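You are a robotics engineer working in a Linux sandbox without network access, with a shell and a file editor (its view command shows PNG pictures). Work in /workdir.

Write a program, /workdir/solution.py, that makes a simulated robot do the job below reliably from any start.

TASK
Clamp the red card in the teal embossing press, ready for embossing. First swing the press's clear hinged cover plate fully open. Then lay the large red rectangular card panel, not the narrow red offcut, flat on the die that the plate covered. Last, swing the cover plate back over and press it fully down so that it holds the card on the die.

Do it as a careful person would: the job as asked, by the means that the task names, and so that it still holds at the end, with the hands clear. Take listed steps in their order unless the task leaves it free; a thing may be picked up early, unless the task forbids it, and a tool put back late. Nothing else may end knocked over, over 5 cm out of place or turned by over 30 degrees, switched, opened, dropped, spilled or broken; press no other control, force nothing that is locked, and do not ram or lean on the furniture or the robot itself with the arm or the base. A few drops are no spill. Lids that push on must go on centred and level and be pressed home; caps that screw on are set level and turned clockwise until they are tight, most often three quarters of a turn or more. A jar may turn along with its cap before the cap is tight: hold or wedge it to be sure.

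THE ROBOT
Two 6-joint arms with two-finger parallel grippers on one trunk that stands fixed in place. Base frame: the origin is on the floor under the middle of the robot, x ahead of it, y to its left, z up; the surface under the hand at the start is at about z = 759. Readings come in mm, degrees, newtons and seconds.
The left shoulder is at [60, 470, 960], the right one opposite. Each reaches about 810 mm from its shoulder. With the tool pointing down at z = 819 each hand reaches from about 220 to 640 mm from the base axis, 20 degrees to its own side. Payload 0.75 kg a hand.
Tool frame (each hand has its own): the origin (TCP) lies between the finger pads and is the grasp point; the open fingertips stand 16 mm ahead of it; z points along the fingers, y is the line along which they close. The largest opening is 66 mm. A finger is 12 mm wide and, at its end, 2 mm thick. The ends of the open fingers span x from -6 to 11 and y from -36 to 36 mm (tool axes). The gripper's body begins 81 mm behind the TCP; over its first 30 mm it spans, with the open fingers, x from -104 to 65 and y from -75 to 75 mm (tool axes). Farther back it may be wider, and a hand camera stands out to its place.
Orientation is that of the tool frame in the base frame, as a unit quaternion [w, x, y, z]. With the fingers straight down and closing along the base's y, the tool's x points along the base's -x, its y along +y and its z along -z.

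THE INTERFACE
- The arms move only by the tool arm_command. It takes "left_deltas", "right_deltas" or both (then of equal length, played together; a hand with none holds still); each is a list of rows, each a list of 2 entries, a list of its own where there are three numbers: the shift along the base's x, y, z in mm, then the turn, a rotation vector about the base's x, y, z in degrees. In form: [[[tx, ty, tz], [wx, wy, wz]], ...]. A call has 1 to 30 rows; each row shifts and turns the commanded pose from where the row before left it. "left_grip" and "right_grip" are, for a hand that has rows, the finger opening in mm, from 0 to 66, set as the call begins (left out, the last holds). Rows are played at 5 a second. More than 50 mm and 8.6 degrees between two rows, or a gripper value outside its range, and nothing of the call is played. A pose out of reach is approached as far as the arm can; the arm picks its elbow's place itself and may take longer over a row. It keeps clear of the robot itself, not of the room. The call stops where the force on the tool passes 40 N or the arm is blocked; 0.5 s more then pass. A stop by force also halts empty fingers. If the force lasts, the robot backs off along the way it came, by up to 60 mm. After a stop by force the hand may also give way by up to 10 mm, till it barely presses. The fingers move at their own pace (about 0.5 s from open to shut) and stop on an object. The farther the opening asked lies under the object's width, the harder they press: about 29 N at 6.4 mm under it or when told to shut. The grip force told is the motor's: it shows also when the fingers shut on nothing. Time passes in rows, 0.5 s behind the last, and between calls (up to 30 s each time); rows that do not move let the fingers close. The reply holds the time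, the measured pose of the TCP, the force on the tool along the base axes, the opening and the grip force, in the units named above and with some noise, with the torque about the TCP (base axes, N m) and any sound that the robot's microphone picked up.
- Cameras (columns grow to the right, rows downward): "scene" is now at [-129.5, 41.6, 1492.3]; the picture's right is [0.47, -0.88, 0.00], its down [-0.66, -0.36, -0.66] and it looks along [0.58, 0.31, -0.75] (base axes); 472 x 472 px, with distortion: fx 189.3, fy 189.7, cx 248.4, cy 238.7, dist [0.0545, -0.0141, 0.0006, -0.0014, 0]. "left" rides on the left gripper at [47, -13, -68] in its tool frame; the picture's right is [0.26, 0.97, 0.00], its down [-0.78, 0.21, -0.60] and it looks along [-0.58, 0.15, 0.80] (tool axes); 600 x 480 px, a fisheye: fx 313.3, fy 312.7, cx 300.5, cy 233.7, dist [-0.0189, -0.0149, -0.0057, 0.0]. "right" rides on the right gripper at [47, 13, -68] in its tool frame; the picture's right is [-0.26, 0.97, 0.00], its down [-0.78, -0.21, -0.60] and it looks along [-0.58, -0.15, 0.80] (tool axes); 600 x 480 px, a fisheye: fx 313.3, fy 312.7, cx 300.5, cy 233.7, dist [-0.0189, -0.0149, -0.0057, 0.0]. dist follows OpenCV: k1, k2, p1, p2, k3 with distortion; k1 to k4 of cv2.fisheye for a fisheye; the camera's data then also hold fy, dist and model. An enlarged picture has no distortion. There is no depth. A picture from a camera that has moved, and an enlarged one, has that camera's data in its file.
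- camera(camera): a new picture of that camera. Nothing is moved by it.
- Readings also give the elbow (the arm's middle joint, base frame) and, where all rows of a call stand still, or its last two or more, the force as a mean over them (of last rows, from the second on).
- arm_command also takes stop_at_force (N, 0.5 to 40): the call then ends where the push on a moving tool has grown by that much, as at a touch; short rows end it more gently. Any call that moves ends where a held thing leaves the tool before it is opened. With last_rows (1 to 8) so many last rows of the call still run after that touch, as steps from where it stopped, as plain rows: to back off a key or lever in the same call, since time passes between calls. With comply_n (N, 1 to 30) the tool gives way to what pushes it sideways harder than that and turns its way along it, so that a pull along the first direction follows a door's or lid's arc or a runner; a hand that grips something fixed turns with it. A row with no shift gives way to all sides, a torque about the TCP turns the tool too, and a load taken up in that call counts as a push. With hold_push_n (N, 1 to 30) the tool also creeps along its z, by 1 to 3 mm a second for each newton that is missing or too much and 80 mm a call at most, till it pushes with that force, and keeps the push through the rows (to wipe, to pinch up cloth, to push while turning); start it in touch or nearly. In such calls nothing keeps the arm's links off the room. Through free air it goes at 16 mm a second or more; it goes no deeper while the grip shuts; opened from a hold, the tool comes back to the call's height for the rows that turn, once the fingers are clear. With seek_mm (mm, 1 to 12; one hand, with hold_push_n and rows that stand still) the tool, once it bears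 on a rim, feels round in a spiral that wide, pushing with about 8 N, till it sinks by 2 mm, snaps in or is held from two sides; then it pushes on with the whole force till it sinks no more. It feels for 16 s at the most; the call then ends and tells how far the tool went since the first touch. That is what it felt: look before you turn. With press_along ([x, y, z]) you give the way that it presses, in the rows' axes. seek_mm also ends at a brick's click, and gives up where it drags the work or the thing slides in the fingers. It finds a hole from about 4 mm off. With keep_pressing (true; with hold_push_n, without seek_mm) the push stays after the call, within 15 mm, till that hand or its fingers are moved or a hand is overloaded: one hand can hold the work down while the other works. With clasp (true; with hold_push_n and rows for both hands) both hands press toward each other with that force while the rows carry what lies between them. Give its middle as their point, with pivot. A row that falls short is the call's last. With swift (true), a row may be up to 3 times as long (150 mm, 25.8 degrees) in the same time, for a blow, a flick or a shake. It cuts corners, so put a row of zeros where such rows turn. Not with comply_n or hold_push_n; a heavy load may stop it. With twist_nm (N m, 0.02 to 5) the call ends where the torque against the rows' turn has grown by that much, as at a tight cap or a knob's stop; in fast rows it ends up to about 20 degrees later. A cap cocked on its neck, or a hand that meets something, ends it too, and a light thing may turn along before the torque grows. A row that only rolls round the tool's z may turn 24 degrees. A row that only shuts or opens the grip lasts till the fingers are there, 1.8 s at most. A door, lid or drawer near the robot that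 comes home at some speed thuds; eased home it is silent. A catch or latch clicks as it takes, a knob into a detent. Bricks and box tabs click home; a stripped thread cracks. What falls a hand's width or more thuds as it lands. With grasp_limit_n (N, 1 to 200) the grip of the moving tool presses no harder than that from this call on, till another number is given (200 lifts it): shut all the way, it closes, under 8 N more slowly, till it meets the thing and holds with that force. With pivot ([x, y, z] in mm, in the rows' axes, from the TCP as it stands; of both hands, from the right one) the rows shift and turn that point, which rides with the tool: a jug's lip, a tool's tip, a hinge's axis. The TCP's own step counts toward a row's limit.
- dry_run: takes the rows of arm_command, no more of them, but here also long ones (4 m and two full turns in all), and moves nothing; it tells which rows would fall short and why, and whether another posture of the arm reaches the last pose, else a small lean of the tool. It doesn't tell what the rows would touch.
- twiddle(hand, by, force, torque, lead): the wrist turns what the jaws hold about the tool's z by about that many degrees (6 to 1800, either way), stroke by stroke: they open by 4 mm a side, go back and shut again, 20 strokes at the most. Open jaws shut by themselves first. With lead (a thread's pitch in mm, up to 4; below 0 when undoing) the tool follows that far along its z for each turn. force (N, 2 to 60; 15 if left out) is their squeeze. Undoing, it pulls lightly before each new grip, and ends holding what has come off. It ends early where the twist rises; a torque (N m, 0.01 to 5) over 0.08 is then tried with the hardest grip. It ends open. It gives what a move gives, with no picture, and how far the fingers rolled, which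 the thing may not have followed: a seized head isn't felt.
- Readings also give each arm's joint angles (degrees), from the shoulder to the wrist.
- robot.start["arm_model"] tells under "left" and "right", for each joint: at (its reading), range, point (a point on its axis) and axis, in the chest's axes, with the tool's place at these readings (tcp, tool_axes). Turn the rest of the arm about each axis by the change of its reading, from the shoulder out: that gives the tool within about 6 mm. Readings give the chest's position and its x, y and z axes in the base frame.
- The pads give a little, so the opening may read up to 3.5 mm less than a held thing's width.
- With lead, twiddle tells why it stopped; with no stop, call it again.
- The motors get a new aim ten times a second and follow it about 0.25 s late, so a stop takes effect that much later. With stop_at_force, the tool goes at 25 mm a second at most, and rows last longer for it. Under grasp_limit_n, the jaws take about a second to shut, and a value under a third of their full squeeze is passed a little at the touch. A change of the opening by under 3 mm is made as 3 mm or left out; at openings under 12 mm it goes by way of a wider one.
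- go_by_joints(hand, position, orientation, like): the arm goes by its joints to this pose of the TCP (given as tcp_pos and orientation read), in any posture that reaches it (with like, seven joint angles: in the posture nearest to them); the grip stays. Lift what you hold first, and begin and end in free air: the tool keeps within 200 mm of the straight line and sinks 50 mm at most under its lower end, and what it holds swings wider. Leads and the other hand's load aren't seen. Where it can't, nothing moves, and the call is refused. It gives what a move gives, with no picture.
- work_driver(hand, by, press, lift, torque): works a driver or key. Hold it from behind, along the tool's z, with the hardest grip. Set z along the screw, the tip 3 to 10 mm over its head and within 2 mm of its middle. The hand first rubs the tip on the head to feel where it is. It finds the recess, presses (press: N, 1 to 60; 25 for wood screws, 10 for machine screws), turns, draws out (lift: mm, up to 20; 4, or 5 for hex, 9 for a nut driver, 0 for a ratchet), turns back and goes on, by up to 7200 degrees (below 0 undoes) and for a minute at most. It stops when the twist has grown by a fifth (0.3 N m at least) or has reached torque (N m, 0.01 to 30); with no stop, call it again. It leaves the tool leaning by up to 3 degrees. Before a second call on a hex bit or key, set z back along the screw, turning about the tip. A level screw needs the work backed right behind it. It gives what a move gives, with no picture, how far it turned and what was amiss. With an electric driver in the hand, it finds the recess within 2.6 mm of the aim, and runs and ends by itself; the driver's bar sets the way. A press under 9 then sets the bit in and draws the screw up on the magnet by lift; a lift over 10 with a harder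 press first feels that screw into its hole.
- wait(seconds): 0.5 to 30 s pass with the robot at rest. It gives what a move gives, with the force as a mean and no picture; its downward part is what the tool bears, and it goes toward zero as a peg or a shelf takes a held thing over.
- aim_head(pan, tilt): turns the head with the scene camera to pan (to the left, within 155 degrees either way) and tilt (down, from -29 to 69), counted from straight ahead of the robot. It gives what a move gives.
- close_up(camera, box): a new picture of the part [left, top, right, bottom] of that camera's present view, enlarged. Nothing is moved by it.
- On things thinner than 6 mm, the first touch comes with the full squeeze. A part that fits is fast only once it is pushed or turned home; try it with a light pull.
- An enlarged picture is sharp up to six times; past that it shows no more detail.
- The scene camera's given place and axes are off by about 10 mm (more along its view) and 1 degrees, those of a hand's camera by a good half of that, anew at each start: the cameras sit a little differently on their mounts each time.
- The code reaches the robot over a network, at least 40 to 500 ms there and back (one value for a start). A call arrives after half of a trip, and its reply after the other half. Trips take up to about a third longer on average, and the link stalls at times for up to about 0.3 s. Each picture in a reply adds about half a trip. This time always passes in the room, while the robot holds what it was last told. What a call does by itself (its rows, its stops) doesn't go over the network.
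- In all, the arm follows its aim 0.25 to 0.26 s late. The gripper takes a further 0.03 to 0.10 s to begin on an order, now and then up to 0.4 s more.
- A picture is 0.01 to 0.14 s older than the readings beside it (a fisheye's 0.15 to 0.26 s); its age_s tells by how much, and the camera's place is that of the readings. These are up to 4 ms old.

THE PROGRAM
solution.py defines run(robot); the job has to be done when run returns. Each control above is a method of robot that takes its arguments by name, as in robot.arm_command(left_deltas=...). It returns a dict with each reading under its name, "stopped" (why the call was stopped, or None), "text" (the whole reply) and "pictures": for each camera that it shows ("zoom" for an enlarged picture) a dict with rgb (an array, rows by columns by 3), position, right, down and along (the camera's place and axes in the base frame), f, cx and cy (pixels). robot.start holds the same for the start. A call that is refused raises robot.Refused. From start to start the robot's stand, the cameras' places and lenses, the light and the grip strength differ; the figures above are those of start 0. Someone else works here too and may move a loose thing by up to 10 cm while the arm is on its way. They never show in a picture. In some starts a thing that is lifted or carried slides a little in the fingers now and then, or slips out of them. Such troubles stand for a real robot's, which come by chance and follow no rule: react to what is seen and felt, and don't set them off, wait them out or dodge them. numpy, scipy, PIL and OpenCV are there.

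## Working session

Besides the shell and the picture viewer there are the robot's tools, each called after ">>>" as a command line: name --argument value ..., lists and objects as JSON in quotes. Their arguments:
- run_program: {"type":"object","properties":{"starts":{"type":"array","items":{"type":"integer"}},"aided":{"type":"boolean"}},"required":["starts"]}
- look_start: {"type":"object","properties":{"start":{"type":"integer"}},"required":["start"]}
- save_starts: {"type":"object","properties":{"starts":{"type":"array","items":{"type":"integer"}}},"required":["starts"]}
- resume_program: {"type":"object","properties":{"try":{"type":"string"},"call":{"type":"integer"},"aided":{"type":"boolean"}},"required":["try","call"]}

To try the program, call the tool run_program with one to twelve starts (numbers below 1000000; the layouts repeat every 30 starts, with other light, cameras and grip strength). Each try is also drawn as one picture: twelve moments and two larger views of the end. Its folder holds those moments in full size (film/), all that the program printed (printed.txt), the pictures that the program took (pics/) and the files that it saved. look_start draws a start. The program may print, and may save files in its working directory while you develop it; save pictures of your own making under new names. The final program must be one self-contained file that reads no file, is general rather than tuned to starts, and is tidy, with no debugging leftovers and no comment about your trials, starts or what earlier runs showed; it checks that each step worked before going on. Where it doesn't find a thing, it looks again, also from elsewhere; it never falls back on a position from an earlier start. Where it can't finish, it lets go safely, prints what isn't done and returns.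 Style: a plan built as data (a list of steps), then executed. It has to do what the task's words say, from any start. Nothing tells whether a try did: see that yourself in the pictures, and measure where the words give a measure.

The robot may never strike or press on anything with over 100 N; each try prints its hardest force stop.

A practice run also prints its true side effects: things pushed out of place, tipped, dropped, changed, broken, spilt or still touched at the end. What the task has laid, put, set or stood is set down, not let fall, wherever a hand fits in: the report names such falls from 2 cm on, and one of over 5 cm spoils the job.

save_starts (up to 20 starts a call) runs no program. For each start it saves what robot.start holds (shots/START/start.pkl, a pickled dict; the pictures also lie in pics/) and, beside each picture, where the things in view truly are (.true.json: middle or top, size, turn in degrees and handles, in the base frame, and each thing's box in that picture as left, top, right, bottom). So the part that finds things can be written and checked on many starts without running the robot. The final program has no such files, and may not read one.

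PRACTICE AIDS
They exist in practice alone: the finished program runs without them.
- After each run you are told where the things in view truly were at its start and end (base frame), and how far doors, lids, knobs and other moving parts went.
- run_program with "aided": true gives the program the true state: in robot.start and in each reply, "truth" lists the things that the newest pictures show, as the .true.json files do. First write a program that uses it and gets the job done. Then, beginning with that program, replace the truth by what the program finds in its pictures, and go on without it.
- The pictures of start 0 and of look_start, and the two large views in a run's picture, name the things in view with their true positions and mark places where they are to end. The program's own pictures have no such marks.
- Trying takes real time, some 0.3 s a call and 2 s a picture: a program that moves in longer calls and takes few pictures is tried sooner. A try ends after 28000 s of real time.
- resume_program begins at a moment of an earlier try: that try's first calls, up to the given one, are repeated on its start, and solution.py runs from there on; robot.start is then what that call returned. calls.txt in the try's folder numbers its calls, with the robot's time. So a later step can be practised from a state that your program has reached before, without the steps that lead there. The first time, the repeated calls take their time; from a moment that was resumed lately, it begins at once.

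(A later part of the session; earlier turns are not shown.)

>>> run_program --starts '[0]'

```text
start 0: the program ran to its end; ended at 82 s after 359 calls; force stops 0; side effects: none; picture: runs/007_start0/film.png
truly, at the start (base frame, mm): press cover plate middle [403.0, 71.0, 801.0], turned to -0.0 degrees (shut 0.0, open 108.0); card panel middle [400.0, 350.0, 857.0], turned -90.0 degrees; die of the embossing press top [405.0, 70.0, 799.0], turned -90.0 degrees; floating hinge of the press cover middle [405.0, 6.0, 801.0], slid to -0.3 (shut 0.0, open 1.0); press bed middle [405.0, 72.0, 794.0], slid to 0.0 (shut 0.0, open 250.0); roller bearings middle [530.0, 70.0, 823.0], slid to -0.0 (shut 0.0, open 3.0); press roller middle [530.0, 70.0, 820.0], turned to -0.0 degrees (shut 0.0, open 360.0); embossing press middle [530.0, 70.0, 815.0], turned -90.0 degrees; pen pot middle [400.0, 350.0, 808.0], turned -90.0 degrees; press crank middle [530.0, 196.0, 809.0], turned to 0.0 degrees (shut 0.0, open 1800.0)
truly, at the end (base frame, mm): press cover plate middle [403.0, 71.0, 801.0], turned to -0.0 degrees (shut 0.0, open 108.0); card panel middle [400.0, 350.0, 857.0], turned -90.0 degrees; die of the embossing press top [405.0, 70.0, 799.0], turned -90.0 degrees; pen pot middle [400.0, 350.0, 808.0], turned -90.0 degrees; press crank middle [530.0, 196.0, 809.0], turned to 0.0 degrees (shut 0.0, open 1800.0); press bed middle [405.0, 72.0, 794.0], slid to 0.0 (shut 0.0, open 250.0); press roller middle [530.0, 70.0, 820.0], turned to -0.0 degrees (shut 0.0, open 360.0); floating hinge of the press cover middle [405.0, 6.0, 801.0], slid to -0.3 (shut 0.0, open 1.0); embossing press middle [530.0, 70.0, 815.0], turned -90.0 degrees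; gift tag middle [676.0, 273.0, 769.0], turned -124.0 degrees; cover of the winter card middle [648.0, 430.0, 763.0], turned to -0.0 degrees (shut 0.0, open 170.0); craft mat middle [700.0, 450.0, 760.0], turned -90.0 degrees
truly, parts that move: press cover plate turns from 0 (shut) to 108 (open) degrees: -0 at the start, -0 to -0 on the way, -0 at the end; floating hinge of the press cover slides from 0 (shut) to 1 (open) mm: -0.3 at the start, -0.3 to -0.3 on the way, -0.3 at the end; press bed slides from 0 (shut) to 250 (open) mm: 0 at the start, 0 to 0 on the way, 0 at the end; roller bearings slides from 0 (shut) to 3 (open) mm: -0 at the start, -0 to -0 on the way, -0 at the end; press roller turns from 0 (shut) to 360 (open) degrees: -0 at the start, -0 to -0 on the way, -0 at the end; press crank turns from 0 (shut) to 1800 (open) degrees: 0 at the start, 0 to 0 on the way, 0 at the end; cover of the winter card turns from 0 (shut) to 170 (open) degrees: -0 at the start, -0 to -0 on the way, -0 at the end
 'J 73/15 ']
  yaw -60 ['   ok  ', '   ok  ', '   ok  ', 'J 23/4  ', 'J 67/13 ']
  yaw -75 ['   ok  ', '   ok  ', '   ok  ', 'J 23/4  ', 'J 64/13 ']
left -90 325 115 815 pitch 5 12 25 40 50
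  yaw -35 ['B 22/0  ', '   ok  ', '   ok  ', '   ok  ', 'J 42/15 ']
  yaw -45 ['B 21/0  ', '   ok  ', '   ok  ', 'J 14/4  ', 'J 47/0  ']
  yaw -60 ['   ok  ', '   ok  ', '   ok  ', 'J  8/2  ', 'J 34/11 ']
  yaw -75 ['   ok  ', '   ok  ', '   ok  ', '   ok  ', 'J 31/11 ']
left -90 325 295 850 pitch -4 0 5
  yaw -35 ['J 81/0  ', 'B 67/0  ', 'B 49/0  ']
  yaw -45 ['J 72/0  ', 'B 56/0  ', 'B 40/0  ']
  yaw -60 ['   ok  ', '   ok  ', '   ok  ']
  yaw -75 ['   ok  ', '   ok  ', '   ok  ']
left -90 325 395 850 pitch -4 0 5
  yaw -35 ['B 96/0  ', 'B 82/0  ', 'B 66/0  ']
  yaw -45 ['B 64/0  ', 'B 50/0  ', 'B 32/0  ']
  yaw -60 ['   ok  ', '   ok  ', '   ok  ']
  yaw -75 ['   ok  ', '   ok  ', '   ok  ']
left -90 300 430 850 pitch -4 0 5
  yaw -35 ['B 99/0  ', 'B 85/0  ', 'B 67/0  ']
  yaw -45 ['B 54/0  ', 'B 42/0  ', 'B 25/0  ']
  yaw -60 ['B 12/0  ', '   ok  ', '   ok  ']
  yaw -75 ['   ok  ', '   ok  ', '   ok  ']
  #283 t69.5 l d [0 0 0] p [339.7, 250.4, 956.9] F [0.3, 0.7, 7.1] op 66.1 q [ 15   4 155 -49 -70 -74]  
left 90 325 15 815 pitch 5 12 25 40 50
  yaw -35 ['B 35/0  ', 'B 22/0  ', '   ok  ', 'J 20/4  ', 'J 64/14 ']
  yaw -45 ['B 35/0  ', 'B 22/0  ', '   ok  ', 'J 23/4  ', 'J 73/15 ']
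  yaw -60 ['B 35/0  ', 'B 20/0  ', '   ok  ', 'J 30/5  ', 'J 63/12 ']
  yaw -75 ['   ok  ', '   ok  ', '   ok  ', '   ok  ', '   ok  ']
left 90 325 115 815 pitch 5 12 25 40 50
  yaw -35 ['B 35/0  ', 'B 22/0  ', '   ok  ', 'J  5/2  ', 'J 42/15 ']
  yaw -45 ['B 35/0  ', 'B 22/0  ', '   ok  ', 'J 14/4  ', '   ok  ']
  yaw -60 ['B 35/0  ', 'B 21/0  ', '   ok  ', '   ok  ', '   ok  ']
  yaw -75 ['   ok  ', '   ok  ', '   ok  ', '   ok  ', '   ok  ']
left 90 325 295 850 pitch -4 0 5
  yaw -35 ['J 80/0  ', 'B 65/0  ', 'B 46/0  ']
  yaw -45 ['J 67/0  ', 'B 53/0  ', 'B 37/0  ']
  yaw -60 ['B 18/0  ', 'B 10/0  ', '   ok  ']
  yaw -75 ['   ok  ', '   ok  ', '   ok  ']
left 90 325 395 850 pitch -4 0 5
  yaw -35 ['B 94/0  ', 'B 80/0  ', 'B 63/0  ']
  yaw -45 ['B 61/0  ', 'B 46/0  ', 'B 30/0  ']
  yaw -60 ['B 39/0  ', 'B 35/0  ', 'B 28/0  ']
  yaw -75 ['   ok  ', '   ok  ', '   ok  ']
left 90 300 430 850 pitch -4 0 5
  yaw -35 ['B 97/0  ', 'B 83/0  ', 'B 73/0  ']
  yaw -45 ['B 94/0  ', 'B 88/0  ', 'B 77/0  ']
  yaw -60 ['B 91/0  ', 'B 83/0  ', 'B 74/0  ']
  yaw -75 ['B 67/0  ', 'B 59/0  ', 'B 49/0  ']
```

```bash
cd /workdir; cat runs/007*/printed.txt | tr -d "'[]," | tr -s ' ' | cut -c1-200
```

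```text
 #1 t3.0 r d -49.8 -327.6 10.8 p 301.5 -378.5 1025.6 F 12.0 5.5 3.8 op 66.1 q 20 -19 116 1 83 20 
 #2 t5.9 l d -2.4 306.1 -59.9 p 327.0 558.6 1056.3 F -0.5 -0.4 5.5 op 66.1 q -18 -15 106 0 88 -19 
 #3 t9.1 r d 0 0 0 p 290.9 -2.6 897.7 F -0.4 -3.8 5.1 op 66.1 q 73 20 117 -119 28 -133 
right 297 -10 800 pitch 20 25 30 35 40
 yaw 25 B 27/0 B 14/0 ok ok ok 
 yaw 35 B 21/0 B 9/0 ok ok ok 
 yaw 45 B 14/0 ok ok ok ok 
 yaw 55 ok ok ok ok ok 
 yaw 65 J 4/5 J 3/4 J 2/4 J 3/3 J 86/3 
right 297 90 800 pitch 20 25 30 35 40
 yaw 25 B 27/0 B 14/0 ok ok J 15/3 
 yaw 35 B 24/0 B 12/0 ok ok J 21/3 
 yaw 45 B 15/0 ok ok ok J 24/3 
 yaw 55 ok ok ok ok J 24/4 
 yaw 65 ok ok ok ok J 22/5 
right 275 -10 795 pitch 20 25 30 35 40
 yaw 25 B 83/0 B 76/0 B 69/0 B 61/0 B 52/0 
 yaw 35 B 80/0 B 71/0 B 63/0 B 54/0 B 46/0 
 yaw 45 B 29/0 B 16/0 B 6/0 B 43/0 B 34/0 
 yaw 55 B 22/0 B 9/0 ok ok ok 
 yaw 65 J 91/2 J 92/2 J 90/2 J103/1 J 35/1 
right 275 90 795 pitch 20 25 30 35 40
 yaw 25 B 83/0 B 76/0 B 69/0 B 61/0 J 10/2 
 yaw 35 B 80/0 B 71/0 B 63/0 B 54/0 J 17/3 
 yaw 45 B 31/0 B 19/0 B 47/0 B 44/0 J 20/2 
 yaw 55 B 21/0 B 7/0 ok ok J 23/4 
 yaw 65 B 4/0 ok ok ok J 21/5 
 #104 t30.1 r d 0 0 0 p 286.6 -3.4 893.0 F -4.6 -13.4 4.3 op 66.1 q 73 20 118 61 -27 47 
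right 297 -10 800 pitch 20 25 30 35 40
 yaw 25 B 6/0 ok ok ok ok 
 yaw 35 ok ok ok ok ok 
 yaw 45 ok ok ok ok ok 
 yaw 55 ok ok ok ok ok 
 yaw 65 ok ok ok ok ok 
right 297 90 800 pitch 20 25 30 35 40
 yaw 25 B 6/0 ok ok ok ok 
 yaw 35 ok ok ok ok ok 
 yaw 45 ok ok ok ok ok 
 yaw 55 ok ok ok ok ok 
 yaw 65 ok ok ok ok J 6/1 
right 275 -10 795 pitch 20 25 30 35 40
 yaw 25 B 78/0 B 70/0 B 63/0 B 55/0 B 49/0 
 yaw 35 B 75/0 B 66/0 B 57/0 B 49/0 B 40/0 
 yaw 45 B 8/0 ok ok ok ok 
 yaw 55 ok ok ok ok ok 
 yaw 65 ok ok ok ok ok 
right 275 90 795 pitch 20 25 30 35 40
 yaw 25 B 78/0 B 70/0 B 63/0 B 55/0 B 49/0 
 yaw 35 B 75/0 B 66/0 B 57/0 B 49/0 B 40/0 
 yaw 45 B 8/0 ok ok ok ok 
 yaw 55 ok ok ok ok ok 
 yaw 65 ok ok ok ok ok 
 #205 t49.9 r d 0 0 0 p 302.0 -377.7 1013.9 F 12.8 6.3 2.2 op 66.1 q 21 -17 117 0 82 21 
 #206 t53.8 l d 0 0 0 p 341.6 250.7 959.0 F 3.4 0.3 7.3 op 66.1 q 15 3 155 -49 -70 106 
left -90 325 15 815 pitch 5 12 25 40 50
 yaw -35 B 27/0 ok ok ok ok 
 yaw -45 B 22/0 ok ok ok J 73/15 
 yaw -60 ok ok ok J 23/4 J 67/13 
 yaw -75 ok ok ok J 23/4 J 64/13 
left -90 325 115 815 pitch 5 12 25 40 50
 yaw -35 B 22/0 ok ok ok J 42/15 
 yaw -45 B 21/0 ok ok J 14/4 J 47/0 
 yaw -60 ok ok ok J 8/2 J 34/11 
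 yaw -75 ok ok ok ok J 31/11 
left -90 325 295 850 pitch -4 0 5
 yaw -35 J 81/0 B 67/0 B 49/0 
 yaw -45 J 72/0 B 56/0 B 40/0 
 yaw -60 ok ok ok 
 yaw -75 ok ok ok 
left -90 325 395 850 pitch -4 0 5
 yaw -35 B 96/0 B 82/0 B 66/0 
 yaw -45 B 64/0 B 50/0 B 32/0 
 yaw -60 ok ok ok 
 yaw -75 ok ok ok 
left -90 300 430 850 pitch -4 0 5
 yaw -35 B 99/0 B 85/0 B 67/0 
 yaw -45 B 54/0 B 42/0 B 25/0 
 yaw -60 B 12/0 ok ok 
 yaw -75 ok ok ok 
 #283 t69.5 l d 0 0 0 p 339.7 250.4 956.9 F 0.3 0.7 7.1 op 66.1 q 15 4 155 -49 -70 -74 
left 90 325 15 815 pitch 5 12 25 40 50
 yaw -35 B 35/0 B 22/0 ok J 20/4 J 64/14 
 yaw -45 B 35/0 B 22/0 ok J 23/4 J 73/15 
 yaw -60 B 35/0 B 20/0 ok J 30/5 J 63/12 
 yaw -75 ok ok ok ok ok 
left 90 325 115 815 pitch 5 12 25 40 50
 yaw -35 B 35/0 B 22/0 ok J 5/2 J 42/15 
 yaw -45 B 35/0 B 22/0 ok J 14/4 ok 
 yaw -60 B 35/0 B 21/0 ok ok ok 
 yaw -75 ok ok ok ok ok 
left 90 325 295 850 pitch -4 0 5
 yaw -35 J 80/0 B 65/0 B 46/0 
 yaw -45 J 67/0 B 53/0 B 37/0 
 yaw -60 B 18/0 B 10/0 ok 
 yaw -75 ok ok ok 
left 90 325 395 850 pitch -4 0 5
 yaw -35 B 94/0 B 80/0 B 63/0 
 yaw -45 B 61/0 B 46/0 B 30/0 
 yaw -60 B 39/0 B 35/0 B 28/0 
 yaw -75 ok ok ok 
left 90 300 430 850 pitch -4 0 5
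 yaw -35 B 97/0 B 83/0 B 73/0 
 yaw -45 B 94/0 B 88/0 B 77/0 
 yaw -60 B 91/0 B 83/0 B 74/0 
 yaw -75 B 67/0 B 59/0 B 49/0 
```

```bash
cd /workdir && ls -la && ls src && cat build.sh && cat src/a_geometry.py src/b_vision.py
```

```text
total 116
drwxr-xr-x  7 agent agent  4096 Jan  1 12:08 .
drwxr-xr-x 22 root  root   4096 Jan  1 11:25 ..
-rw-r--r--  1 agent agent  3173 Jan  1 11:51 ba.py
-rw-r--r--  1 agent agent  2263 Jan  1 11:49 base.py
-rw-r--r--  1 agent agent    49 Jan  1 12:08 build.sh
-rw-r--r--  1 agent agent  2275 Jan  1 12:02 dev.py
-rw-r--r--  1 agent agent   975 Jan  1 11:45 e1.py
-rw-r--r--  1 agent agent  1321 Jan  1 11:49 e2.py
-rw-r--r--  1 agent agent  1424 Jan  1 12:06 e3.py
-rw-r--r--  1 agent agent  1901 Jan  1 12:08 e4.py
-rw-r--r--  1 agent agent  3517 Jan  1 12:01 fing.py
-rw-r--r--  1 agent agent  1540 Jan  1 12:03 kin.py
-rw-r--r--  1 agent agent  3378 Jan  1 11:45 lib.py
-rw-r--r--  1 agent agent   631 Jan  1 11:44 mont.py
drwxr-xr-x  2 agent agent  4096 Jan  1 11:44 pics
-rw-r--r--  1 agent agent  2309 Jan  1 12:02 pm.py
drwxr-xr-x  7 agent agent  4096 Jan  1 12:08 runs
drwxr-xr-x 32 agent agent  4096 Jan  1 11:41 shots
-rw-r--r--  1 agent agent 27722 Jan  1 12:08 solution.py
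drwxr-xr-x  2 agent agent  4096 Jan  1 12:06 src
drwxr-xr-x  3 agent agent  4096 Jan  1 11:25 start0
-rw-r--r--  1 agent agent   600 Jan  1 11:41 tab.py
-rw-r--r--  1 agent agent   778 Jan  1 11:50 viz.py
a_geometry.py
b_vision.py
c_models.py
d_robot.py
e_find.py
z_dev.py
cat src/[a-y]_*.py src/z_dev.py $1 > solution.py
import itertools
from dataclasses import dataclass

import cv2
import numpy as np
from scipy.optimize import least_squares
from scipy.spatial.transform import Rotation


# ---------------------------------------------------------------- geometry (mm, degrees)

def vec(*values):
    return np.array(values, float)


def unit(v):
    v = np.asarray(v, float)
    return v / np.maximum(np.linalg.norm(v, axis=-1, keepdims=True), 1e-9)


def turn(rotvec):
    return Rotation.from_rotvec(np.radians(rotvec)).as_matrix()


def rotvec_of(matrix):
    return np.degrees(Rotation.from_matrix(matrix).as_rotvec())


@dataclass
class Pose:
    p: np.ndarray
    R: np.ndarray

    def __matmul__(self, other):
        return Pose(self.p + self.R @ other.p, self.R @ other.R)

    def __call__(self, points):
        return np.asarray(points, float) @ self.R.T + self.p

    def inverse(self):
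        return Pose(-self.R.T @ self.p, self.R.T)

    def shifted(self, shift):
        return Pose(self.p + shift, self.R)

    def turned(self, rotvec, pivot):
        rotation = turn(rotvec)
        return Pose(pivot + rotation @ (self.p - pivot), rotation @ self.R)

    @property
    def yaw(self):
        return np.degrees(np.arctan2(self.R[1, 0], self.R[0, 0]))

    @property
    def tilt(self):
        return np.degrees(np.arccos(np.clip(self.R[2, 2], -1, 1)))


def level_pose(position, yaw=0.0):
    return Pose(np.array(position, float), turn([0, 0, yaw]))


def hand_axes(yaw, pitch, roll):
    """Fingers pointing along yaw and pitch (down); with roll 0 they close sideways."""
    level = np.array([[0, 0, 1], [0, 1, 0], [-1, 0, 0]], float)
    return turn([0, 0, yaw]) @ turn([0, pitch, 0]) @ level @ turn([0, 0, roll])


# ---------------------------------------------------------------- pictures and outline fitting

DARK, LIGHT, RED, TEAL = range(4)


class View:
    """A picture with its camera; its colours are balanced so that the desk is white."""

    def __init__(self, picture):
        u, _, vt = np.linalg.svd(np.column_stack([picture[k] for k in ("right", "down", "along")]))
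        self.camera = Pose(np.array(picture["position"], float), u @ vt)
        self.focal = vec(picture["f"], picture.get("fy", picture["f"]))
        self.centre = vec(picture["cx"], picture["cy"])
        self.fisheye = picture.get("model") == "fisheye"
        self.dist = np.zeros(5)
        self.dist[:len(picture.get("dist", []))] = picture.get("dist", [])
        self.size = vec(*picture["rgb"].shape[1::-1])
        self.blind = lambda points: np.zeros(len(points), bool)
        rgb = picture["rgb"].astype(np.float32)
        lowest = rgb.min(axis=2)
        white = np.median(rgb[lowest >= np.percentile(lowest, 85)], axis=0)
        self.rgb = cv2.GaussianBlur(rgb / np.maximum(white, 1), (0, 0), 0.7)
        light, red = self.rgb.mean(axis=2), self.rgb[..., 0] - self.rgb[..., 1]
        self.layers = [-light, light, 1.5 * red, -2.5 * red]

    def project(self, points):
        x, y, z = self.camera.inverse()(np.atleast_2d(points)).T
        k = self.dist
        if self.fisheye:
            radius = np.maximum(np.hypot(x, y), 1e-9)
            a = np.minimum(np.arctan2(radius, z), 1.3)
            scale = a * (1 + k[0] * a ** 2 + k[1] * a ** 4 + k[2] * a ** 6 + k[3] * a ** 8) / radius
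            x, y = x * scale, y * scale
        else:
            x, y = x / np.maximum(z, 1), y / np.maximum(z, 1)
            r2 = np.minimum(x * x + y * y, 3)
            scale = 1 + k[0] * r2 + k[1] * r2 ** 2 + k[4] * r2 ** 3
            x, y = (x * scale + 2 * k[2] * x * y + k[3] * (r2 + 2 * x * x),
                    y * scale + k[2] * (r2 + 2 * y * y) + 2 * k[3] * x * y)
        return np.column_stack([x, y]) * self.focal + self.centre

    def on_level(self, pixels, height):
        """The points at the given height that these pixels show."""
        pixels = np.asarray(pixels, float).reshape(-1, 1, 2)
        matrix = np.array([[self.focal[0], 0, self.centre[0]], [0, self.focal[1], self.centre[1]], [0, 0, 1]])
        if self.fisheye:
            flat = cv2.fisheye.undistortPoints(pixels, matrix, self.dist[:4])
        else:
            flat = cv2.undistortPoints(pixels, matrix, self.dist)
        rays = np.column_stack([flat.reshape(-1, 2), np.ones(len(pixels))]) @ self.camera.R.T
        return self.camera.p + rays * ((height - self.camera.p[2]) / rays[:, 2:])

    def shows(self, points):
        pixels = self.project(points)
        inside = np.all((pixels > 5) & (pixels < self.size - 6), axis=1)
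        if self.fisheye:
            inside &= np.linalg.norm(pixels - self.centre, axis=1) < 290
        return inside & ~self.blind(points)

    def values(self, layer, pixels, blur=0.0):
        image = cv2.GaussianBlur(self.layers[layer], (0, 0), blur) if blur else self.layers[layer]
        grid = pixels.reshape(len(pixels), -1, 2).astype(np.float32)
        found = cv2.remap(image, grid, None, cv2.INTER_LINEAR, borderMode=cv2.BORDER_REPLICATE)
        return found.reshape(pixels.shape[:-1])


@dataclass
class Outline:
    """Points on a thing's edges: the edge's direction, its inner side and what that side looks like."""
    points: np.ndarray
    along: np.ndarray
    inward: np.ndarray
    layer: np.ndarray

    def __getitem__(self, keep):
        return Outline(self.points[keep], self.along[keep], self.inward[keep], self.layer[keep])

    def __add__(self, other):
        return Outline(*(np.concatenate([a, b]) for a, b in zip(vars(self).values(), vars(other).values())))

    def __len__(self):
        return len(self.points)


def joined(outlines):
    return sum(outlines[1:], outlines[0])


def edge(start, end, inward, layer, step=3.0):
    start, end = np.array(start, float), np.array(end, float)
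    count = max(2, int(np.linalg.norm(end - start) / step))
    points = start + np.outer((np.arange(count) + 0.5) / count, end - start)
    return Outline(points, np.tile(unit(end - start), (count, 1)), np.tile(unit(inward), (count, 1)),
                   np.full(count, layer))


def rectangle(half_x, half_y, height, layer, step=3.0):
    corners = [vec(sx * half_x, sy * half_y, height) for sx, sy in ((-1, -1), (1, -1), (1, 1), (-1, 1))]
    return joined([edge(a, b, np.cross([0, 0, 1], b - a), layer, step)
                   for a, b in zip(corners, corners[1:] + corners[:1])])


def box_silhouette(box, eye, layer, step=3.0, radius=0.0):
    """The edges that bound a box, rounded by radius, as seen from eye."""
    low, high = np.array(box[0], float) + radius, np.array(box[1], float) - radius
    edges = []
    for axis, side_a, side_b in itertools.product(range(3), (-1, 1), (-1, 1)):
        a, b = (axis + 1) % 3, (axis + 2) % 3
        start = low.copy()
        start[a], start[b] = (high if side_a > 0 else low)[a], (high if side_b > 0 else low)[b]
        if (side_a * (eye[a] - start[a]) > 0) == (side_b * (eye[b] - start[b]) > 0):
            continue
        end = start.copy()
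        end[axis] = high[axis]
        inward = unit(np.cross(end - start, eye - start))
        inward *= np.sign(inward @ ((low + high) / 2 - start))
        edges.append(edge(start - radius * inward, end - radius * inward, inward, layer, step))
    return joined(edges)


def behind_box(points, eye, box):
    """Which points the box hides from eye."""
    rays = points - eye
    rays[np.abs(rays) < 1e-6] = 1e-6
    first, second = (np.array(box[0]) - eye) / rays, (np.array(box[1]) - eye) / rays
    enter, leave = np.minimum(first, second).max(axis=1), np.maximum(first, second).min(axis=1)
    return (enter < leave) & (enter < 1) & (leave > 0)


def in_picture(view, outline, pose):
    """The outline's pixels, and there the picture's directions along it and into the thing."""
    pixels = view.project(pose(outline.points))
    along = unit(view.project(pose(outline.points + outline.along)) - pixels)
    across = along[:, ::-1] * [1, -1]
    inward = view.project(pose(outline.points + outline.inward)) - pixels
    return pixels, along, across * np.where(np.sum(across * inward, axis=1) < 0, -1, 1)[:, None]


def find_edges(view, outline, pose, reach):
    """For each outline point the nearest clear edge across it: its pixel, normal and contrast."""
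    pixels, along, across = in_picture(view, outline, pose)
    steps = np.arange(-reach - 1.5, reach + 1.6, 0.5)
    grid = (pixels[:, None, None] + across[:, None, None] * steps[None, :, None, None]
            + along[:, None, None] * vec(-2, -1, 0, 1, 2)[None, None, :, None])
    profile = np.zeros(grid.shape[:2])
    for layer in np.unique(outline.layer):
        rows = outline.layer == layer
        profile[rows] = view.values(layer, grid[rows]).mean(axis=2)
    rise, steps = profile[:, 4:] - profile[:, :-4], steps[2:-2]
    middle = rise[:, 1:-1]
    peaks = np.where((middle >= rise[:, :-2]) & (middle >= rise[:, 2:]), middle, 0)
    best = np.argmax(peaks * np.exp(-0.5 * (steps[1:-1] / reach) ** 2), axis=1)
    rows = np.arange(len(best))
    before, top, after = (rise[rows, best + i] for i in range(3))
    offset = steps[best + 1] + np.clip(0.25 * (before - after) / np.minimum(before - 2 * top + after, -1e-6), -.5, .5)
    return pixels + across * offset[:, None], across, peaks[rows, best]


def coarse_match(view, outline, pose, reach):
    """Where the outline's pixels go when it is shifted, turned and scaled to the best match."""
    pixels, _, across = in_picture(view, outline, pose)
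    middle = pixels.mean(axis=0)
    shifts = np.array(list(itertools.product(np.arange(-reach, reach + 1, 3.0), repeat=2)))
    width, height = view.size.astype(int)
    slopes = np.zeros((len(view.layers), height, width, 2), np.float32)
    for layer in np.unique(outline.layer):
        soft = cv2.GaussianBlur(view.layers[layer], (0, 0), 2.5)
        slopes[layer] = np.dstack(np.gradient(soft)[::-1])
    best, best_score = pixels, -np.inf
    for angle, scale in itertools.product((-6, -3, 0, 3, 6), (0.92, 0.96, 1, 1.04, 1.08)):
        moved = middle + scale * (pixels - middle) @ turn([0, 0, angle])[:2, :2].T
        at = np.clip(np.rint(moved[None] + shifts[:, None]).astype(int), 0, [width - 1, height - 1])
        rise = np.sum(slopes[outline.layer[None], at[..., 1], at[..., 0]] * across, axis=2)
        scores = np.tanh(rise / 0.03).mean(axis=1) - 0.02 * np.sum(shifts ** 2, axis=1) / reach ** 2
        if scores.max() > best_score:
            best, best_score = moved + shifts[scores.argmax()], scores.max()
    return best


def fit(view, outline_from, guess, pivot, spread, search=0.0):
    """Fits a thing's outline to a picture; returns its pose and the share of the outline that matches.

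    outline_from gives the outline as seen from a place in the thing's frame. spread holds how far
    the guess may be off: shifts along, and turns about, the base's axes through pivot.
    """
    def posed(x):
        return guess.turned(x[3:] * spread[3:], pivot).shifted(x[:3] * spread[:3])

    def visible(x):
        outline = outline_from(posed(x).inverse()(view.camera.p))
        return outline[view.shows(posed(x)(outline.points))]

    def solve(x, outline, pixels, normals, weights, slack):
        def misfit(y):
            return np.sum((view.project(posed(y)(outline.points)) - pixels) * normals, axis=1)
        for _ in range(4):
            miss = misfit(x)
            slope = np.column_stack([(misfit(x + 1e-3 * e) - miss) / 1e-3 for e in np.eye(6)])
            w = weights / (1 + (miss / slack) ** 2) ** 2
            x = x - np.linalg.solve(slope.T @ (slope * w[:, None]) + np.eye(6), slope.T @ (w * miss) + x)
        return x, misfit(x)

    spread, x = np.array(spread, float), np.zeros(6)
    outline = visible(x)
    if search and len(outline) >= 20:
        outline = outline[::max(1, len(outline) // 150)]
        pixels = coarse_match(view, outline, guess, search)
        normals = in_picture(view, outline, guess)[2]
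        x, _ = solve(x, outline, pixels, normals, np.full(len(outline), 0.03), 1e3)
    for reach in (10, 7, 5, 4, 3, 3):
        outline = visible(x)
        if len(outline) < 20:
            return guess, 0.0
        pixels, normals, contrast = find_edges(view, outline, posed(x), reach)
        x, miss = solve(x, outline, pixels, normals, np.clip(contrast / 0.1, 0, 1) ** 2, reach / 2)
    return posed(x), float(np.mean((np.abs(miss) < 1.5) & (contrast > 0.015)))
```

```bash
cd /workdir && cat src/c_models.py src/d_robot.py src/e_find.py src/z_dev.py
```

```text
# ---------------------------------------------------------------- shapes of the things

DESK_Z = 759.0
DIE_HEIGHT = 40.0                       # above the desk

# The press, from the middle of the die's top: x toward the rollers, y away from the hinge.
DIE_HALF = vec(72, 56)
BASE = ((-103, -91, -35), (353, 91, -13.7))
BED = ((-95.6, -66, -10.7), (95.6, 66, -3))
HOUSING = ((78, -98, -40), (175, 98, 73))
RACK = ((-137, 65, -15), (120, 75, -4))
TAB = ((-106.2, 20.3, 0.8), (-86.7, 60.2, 4.6))
HINGE = vec(0, -64, 3)
OPEN_ANGLE = 108.0

CARD_HALF = vec(66.5, 51)
TIP_X, TIP_Z = 3.2, 16.0                # middle of a fingertip in the tool frame


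def cover_at(angle):
    """The cover's pose in the press's frame."""
    return level_pose([0, 0, 0]).turned([angle, 0, 0], HINGE)


def grown(box, margin):
    return vec(*box[0]) - margin, vec(*box[1]) + margin


def moved(outline, pose):
    return Outline(pose(outline.points), outline.along @ pose.R.T, outline.inward @ pose.R.T, outline.layer)


def tab_outline(eye, angle):
    cover = cover_at(angle)
    return moved(box_silhouette(TAB, cover.inverse()(eye), DARK, 1.5, radius=0.5), cover)


def press_outline(eye, angle=None):
    """The press's plain edges; with the tab as well where the cover's angle is known."""
    base = box_silhouette(BASE, eye, TEAL, 4, radius=6)
    base = base[(base.points[:, 0] < 70) & ~behind_box(base.points, eye, grown(BED, 3))]
    bed = box_silhouette(BED, eye, RED, 3, radius=1)
    mat = rectangle(80, 63, -0.5, DARK, 4)
    ends = bed + mat
    outline = base + ends[np.abs(ends.along[:, 1]) > 0.5] + rectangle(*DIE_HALF, 0, LIGHT, 4)
    if angle is not None:
        local = cover_at(angle).inverse()
        outline = outline[~behind_box(local(outline.points), local(eye), grown(TAB, 1.5))] + tab_outline(eye, angle)
    return outline[~behind_box(outline.points, eye, HOUSING) & ~behind_box(outline.points, eye, RACK)]


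def card_outline(eye):
    return rectangle(*CARD_HALF, 0, RED, 3)


def finger_lines(opening, side):
    """A fingertip's corners, and the directions in which the finger's edges run back from them."""
    y = side * opening / 2
    return ((vec(-1.7, y, TIP_Z), vec(-0.36, side * 0.1, -1)),
            (vec(8.1, y + side * 2.1, TIP_Z), vec(0.2, side * 0.42, -1)))


def finger_outline(opening):
    edges = []
    for side in (-1, 1):
        (inner, back), (outer, flank) = finger_lines(opening, side)
        edges += [edge(inner + [1.2, 0, 0], inner + [8.6, 0, 0], [0, 0, -1], DARK, 0.8),
                  edge(inner + 2 * back, inner + 50 * back, [1, side, 0], DARK, 2),
                  edge(outer + 2 * flank, outer + 28 * flank, [-1, 0, -1], DARK, 1.5)]
    return joined(edges)


def finger_mask(view, tool, opening):
    """The part of a hand's picture that its fingers fill."""
    mask = np.zeros(view.rgb.shape[:2], np.uint8)
    for side in (-1, 1):
        points = [corner + length * direction * [1, spread, 1] for corner, direction in finger_lines(opening, side)
                  for length in range(0, 76, 5) for spread in (1, 1.5)]
        cv2.fillConvexPoly(mask, cv2.convexHull(np.rint(view.project(tool(points))).astype(np.int32)), 1)
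    return cv2.dilate(mask, np.ones((13, 13), np.uint8)) > 0


# ---------------------------------------------------------------- the robot

class Trouble(Exception):
    """A step did not go as it should."""


class Hand:
    """One arm. Poses are true ones: the motors' readings, corrected by what the hand's camera last saw."""

    def __init__(self, robot, side):
        self.robot, self.side = robot, side
        self.sign = 1 if side == "left" else -1
        self.model = robot.start["arm_model"][side]
        self.mount = level_pose([0, 0, 0])          # the tool as the camera sees it, from the tool as read
        self.shift_error, self.turn_error = np.zeros(3), np.eye(3)
        self.take(robot.start)

    def take(self, reply):
        w, x, y, z = reply[f"{self.side}_orientation"]
        self.read = Pose(vec(*reply[f"{self.side}_tcp_pos"]), Rotation.from_quat([x, y, z, w]).as_matrix())
        self.joints = vec(*reply[f"{self.side}_joint angles"])
        self.force = vec(*reply[f"{self.side}_wrist_force"])
        self.opening = reply[f"{self.side}_opening"]
        return reply

    @property
    def pose(self):
        return Pose(self.read.p + self.shift_error, self.turn_error @ self.read.R)

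    def as_read(self, pose):
        return Pose(pose.p - self.shift_error, self.turn_error.T @ pose.R)

    def correct(self, true_pose):
        self.shift_error, self.turn_error = true_pose.p - self.read.p, true_pose.R @ self.read.R.T

    def rows_through(self, poses, step, degrees):
        rows, last = [], self.read
        for pose in map(self.as_read, poses):
            shift, rotation = pose.p - last.p, rotvec_of(pose.R @ last.R.T)
            count = int(np.ceil(max(np.linalg.norm(shift) / step, np.linalg.norm(rotation) / degrees, 1e-6)))
            rows += [[(shift / count).tolist(), (rotation / count).tolist()]] * count
            last = pose
        return rows

    def play(self, rows, grip=None, **options):
        if grip is not None:
            options[f"{self.side}_grip"] = float(grip)
        for first in range(0, len(rows), 30):
            reply = self.take(self.robot.arm_command(**{f"{self.side}_deltas": rows[first:first + 30]}, **options))
            if reply["stopped"]:
                return reply["stopped"]
        return None

    def move(self, *poses, step=30.0, degrees=7.0, rest=0, **options):
        stopped = self.play(self.rows_through(poses, step, degrees) + [[[0, 0, 0], [0, 0, 0]]] * rest, **options)
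        if stopped:
            raise Trouble(f"the {self.side} hand was stopped: {stopped}")

    def grip(self, opening):
        self.move(rest=3, grip=opening)

    def off(self, goal):
        return np.linalg.norm(self.pose.p - goal.p), np.linalg.norm(rotvec_of(self.pose.R @ goal.R.T))

    def settle(self, goal, within=1.0, tries=6, **options):
        """Goes to the goal and takes up what the soft joints leave over."""
        for _ in range(tries):
            distance, angle = self.off(goal)
            if distance < within and angle < within:
                return
            self.move(goal, rest=1, **options)
        if max(self.off(goal)) > within + 5:
            raise Trouble(f"the {self.side} hand does not get to its place")

    def view(self):
        """A picture from the hand, with the camera where it is believed to be truly."""
        self.move(rest=2)
        view = View(self.robot.camera(camera=self.side)["pictures"][self.side])
        view.camera = self.pose @ self.mount.inverse() @ self.read.inverse() @ view.camera
        return view

    def calibrate_camera(self):
        """Finds from the fingers in the picture how the camera sits on its mount."""
        view = self.view()
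        seen, match = fit(view, lambda eye: finger_outline(self.opening), self.pose, view.camera.p,
                          (5, 5, 5, 0.6, 0.6, 0.6), search=50)
        if match > 0.9:
            self.mount = self.mount @ self.pose.inverse() @ seen
        return match > 0.9

    def locate_by(self, outline_from, thing, search=45, spread=(8, 8, 8, 3, 3, 3)):
        """Corrects the hand's pose by a thing whose pose is known; returns how well the picture matched."""
        view = self.view()
        mask = finger_mask(view, self.pose, self.opening)
        view.blind = lambda points: mask[tuple(np.clip(view.project(points), 0, view.size - 1).astype(int).T[::-1])]
        seen, match = fit(view, outline_from, thing, self.pose.p, spread, search)
        if match > 0.7:
            self.correct(thing @ seen.inverse() @ self.pose)
        return match


class Head:
    """The scene camera. Its pose is corrected by the press, which stands level on the desk."""

    def __init__(self, robot):
        self.robot = robot
        self.correction = level_pose([0, 0, 0])
        self.whole = None

    def corrected(self, picture):
        view = View(picture)
        view.camera = self.correction @ view.camera
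        return view

    def look(self):
        self.whole = self.corrected(self.robot.camera(camera="scene")["pictures"]["scene"])
        return self.whole

    def correct(self, correction):
        self.correction = correction @ self.correction
        self.whole.camera = correction @ self.whole.camera

    def zoom(self, points):
        """An enlarged picture that shows all these points."""
        pixels = self.whole.project(points)
        half = np.clip(np.ptp(pixels, axis=0).max() / 2 + 4, self.whole.size[0] / 12, self.whole.size.min() / 2)
        middle = np.clip((pixels.min(axis=0) + pixels.max(axis=0)) / 2, half, self.whole.size - half)
        box = [int(v) for v in (*(middle - half), *(middle + half))]
        return self.corrected(self.robot.close_up(camera="scene", box=box)["pictures"]["zoom"])


# ---------------------------------------------------------------- finding the press and the card

def corners_of(box):
    return np.array(list(itertools.product(*zip(*box))), float)


def blobs(mask, least):
    """The pixels of each patch of the mask, the largest first."""
    count, labels, stats, _ = cv2.connectedComponentsWithStats(mask.astype(np.uint8))
    order = sorted(range(1, count), key=lambda i: -stats[i, cv2.CC_STAT_AREA])
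    return [np.argwhere(labels == i)[:, ::-1] for i in order if stats[i, cv2.CC_STAT_AREA] >= least]


def rough_press(view):
    """The press's pose from the largest teal patch of the picture, or None."""
    red, green, blue = view.rgb.transpose(2, 0, 1)
    teal = (green > 1.25 * red + 0.02) & (blue > 1.25 * red + 0.02) & (blue < 1.45 * green)
    patches = blobs(cv2.morphologyEx(teal.astype(np.uint8), cv2.MORPH_CLOSE, np.ones((5, 5))), 300)
    if not patches:
        return None
    points = view.on_level(patches[0], DESK_Z + 20)[:, :2]
    length = np.linalg.svd(points - points.mean(axis=0), full_matrices=False)[2][0]
    length *= np.sign(length[0])
    ahead, aside = points @ length, points @ [-length[1], length[0]]
    near_end = np.percentile(ahead, 0.5)
    middle = np.mean(np.percentile(aside[ahead < near_end + 150], [2, 98]))
    pose = level_pose([0, 0, DESK_Z + DIE_HEIGHT], np.degrees(np.arctan2(length[1], length[0])))
    return Pose(pose([near_end - BASE[0][0], middle, 0]), pose.R)


def find_press(head, angle):
    """The press's pose, or None; the head's camera is corrected by it."""
    guess = rough_press(head.look())
    if guess is None:
        return None
    view = head.zoom(guess(corners_of(((-130, -115, -40), (110, 115, 10)))))
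    fits = [fit(view, lambda eye: press_outline(eye, angle), guess.turned([0, 0, yaw], guess.p), guess.p,
                (20, 20, 15, 1, 1, 6), search=40) for yaw in (0, -8, 8)]
    seen, match = max(fits, key=lambda found: found[1])
    if match < 0.7:
        return None
    press = level_pose(view.on_level(view.project(seen.p), DESK_Z + DIE_HEIGHT)[0], seen.yaw)
    head.correct(press @ seen.inverse())
    return press


# ---- development only
import pickle, time
LOG = []
class Spy:
    def __init__(s, robot): s._r = robot; s.start = robot.start; s.Refused = robot.Refused; s.n = 0; s.truth = {}
    def __getattr__(s, name):
        f = getattr(s._r, name)
        def g(**kw):
            r = f(**kw); s.n += 1
            if 'truth' in r:
                T = r['truth']; T = T.get('things', T) if isinstance(T, dict) else T
                for t in T: s.truth[t['name']] = t
            if name in ('arm_command', 'go_by_joints'):
                for side in ('left', 'right'):
                    if side + '_deltas' in kw or kw.get('hand') == side:
                        d = np.array(kw.get(side + '_deltas', [[[0, 0, 0]] * 2])).sum(0)
                        print(f'  #{s.n} t{r["time_s"]} {side[0]} d', np.round(d[0], 1), 'p', r[side + '_tcp_pos'], 'F', r[side + '_wrist_force'], 'op', r[side + '_opening'], 'q', np.round(r[side + '_joint angles']).astype(int)[[0,1,3,4,5,6]], r['stopped'] or '', [l for l in r['text'].split('\n') if 'sound' in l or 'short' in l or 'heard' in l] or '')
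            elif name in ('camera', 'close_up') and 'truth' in r:
                c = s.truth.get('press cover plate', {}); k = s.truth.get('card panel', {}); b = s.truth.get('press bed', {})
                print(f'  #{s.n} {name} {kw["camera"]} cover', c.get('now'), 'bed', b.get('now'), 'card', k.get('centre'), k.get('yaw'), k.get('tilt'))
            return r
        return g
_fit = fit
def fit(view, outline_from, guess, pivot, spread, search=0.0):
    t = time.process_time(); P, q = _fit(view, outline_from, guess, pivot, spread, search)
    print('    fit %.2f' % q, 'shift', np.round(P(guess.inverse()(pivot)) - pivot, 1), 'turn', np.round(rotvec_of(P.R @ guess.R.T), 1), 'at', np.round(P.p, 1), '%.1fs' % (time.process_time() - t))
    ol = outline_from(P.inverse()(view.camera.p)); ol = ol[view.shows(P(ol.points))]
    a = (255 * np.clip(view.rgb / 1.15, 0, 1) ** .7).astype(np.uint8)
    if len(ol):
        px, n, c = find_edges(view, ol, P, 3); u0 = view.project(P(ol.points))
        for u, k in zip(u0, (np.linalg.norm(px - u0, axis=1) < 1.5) & (c > .015)): cv2.circle(a, tuple(np.rint(u).astype(int).tolist()), 1, (255, 255, 0) if k else (255, 0, 255), -1)
    LOG.append(0); cv2.imwrite('fit%02d.jpg' % len(LOG), a[..., ::-1])
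    return P, q
```

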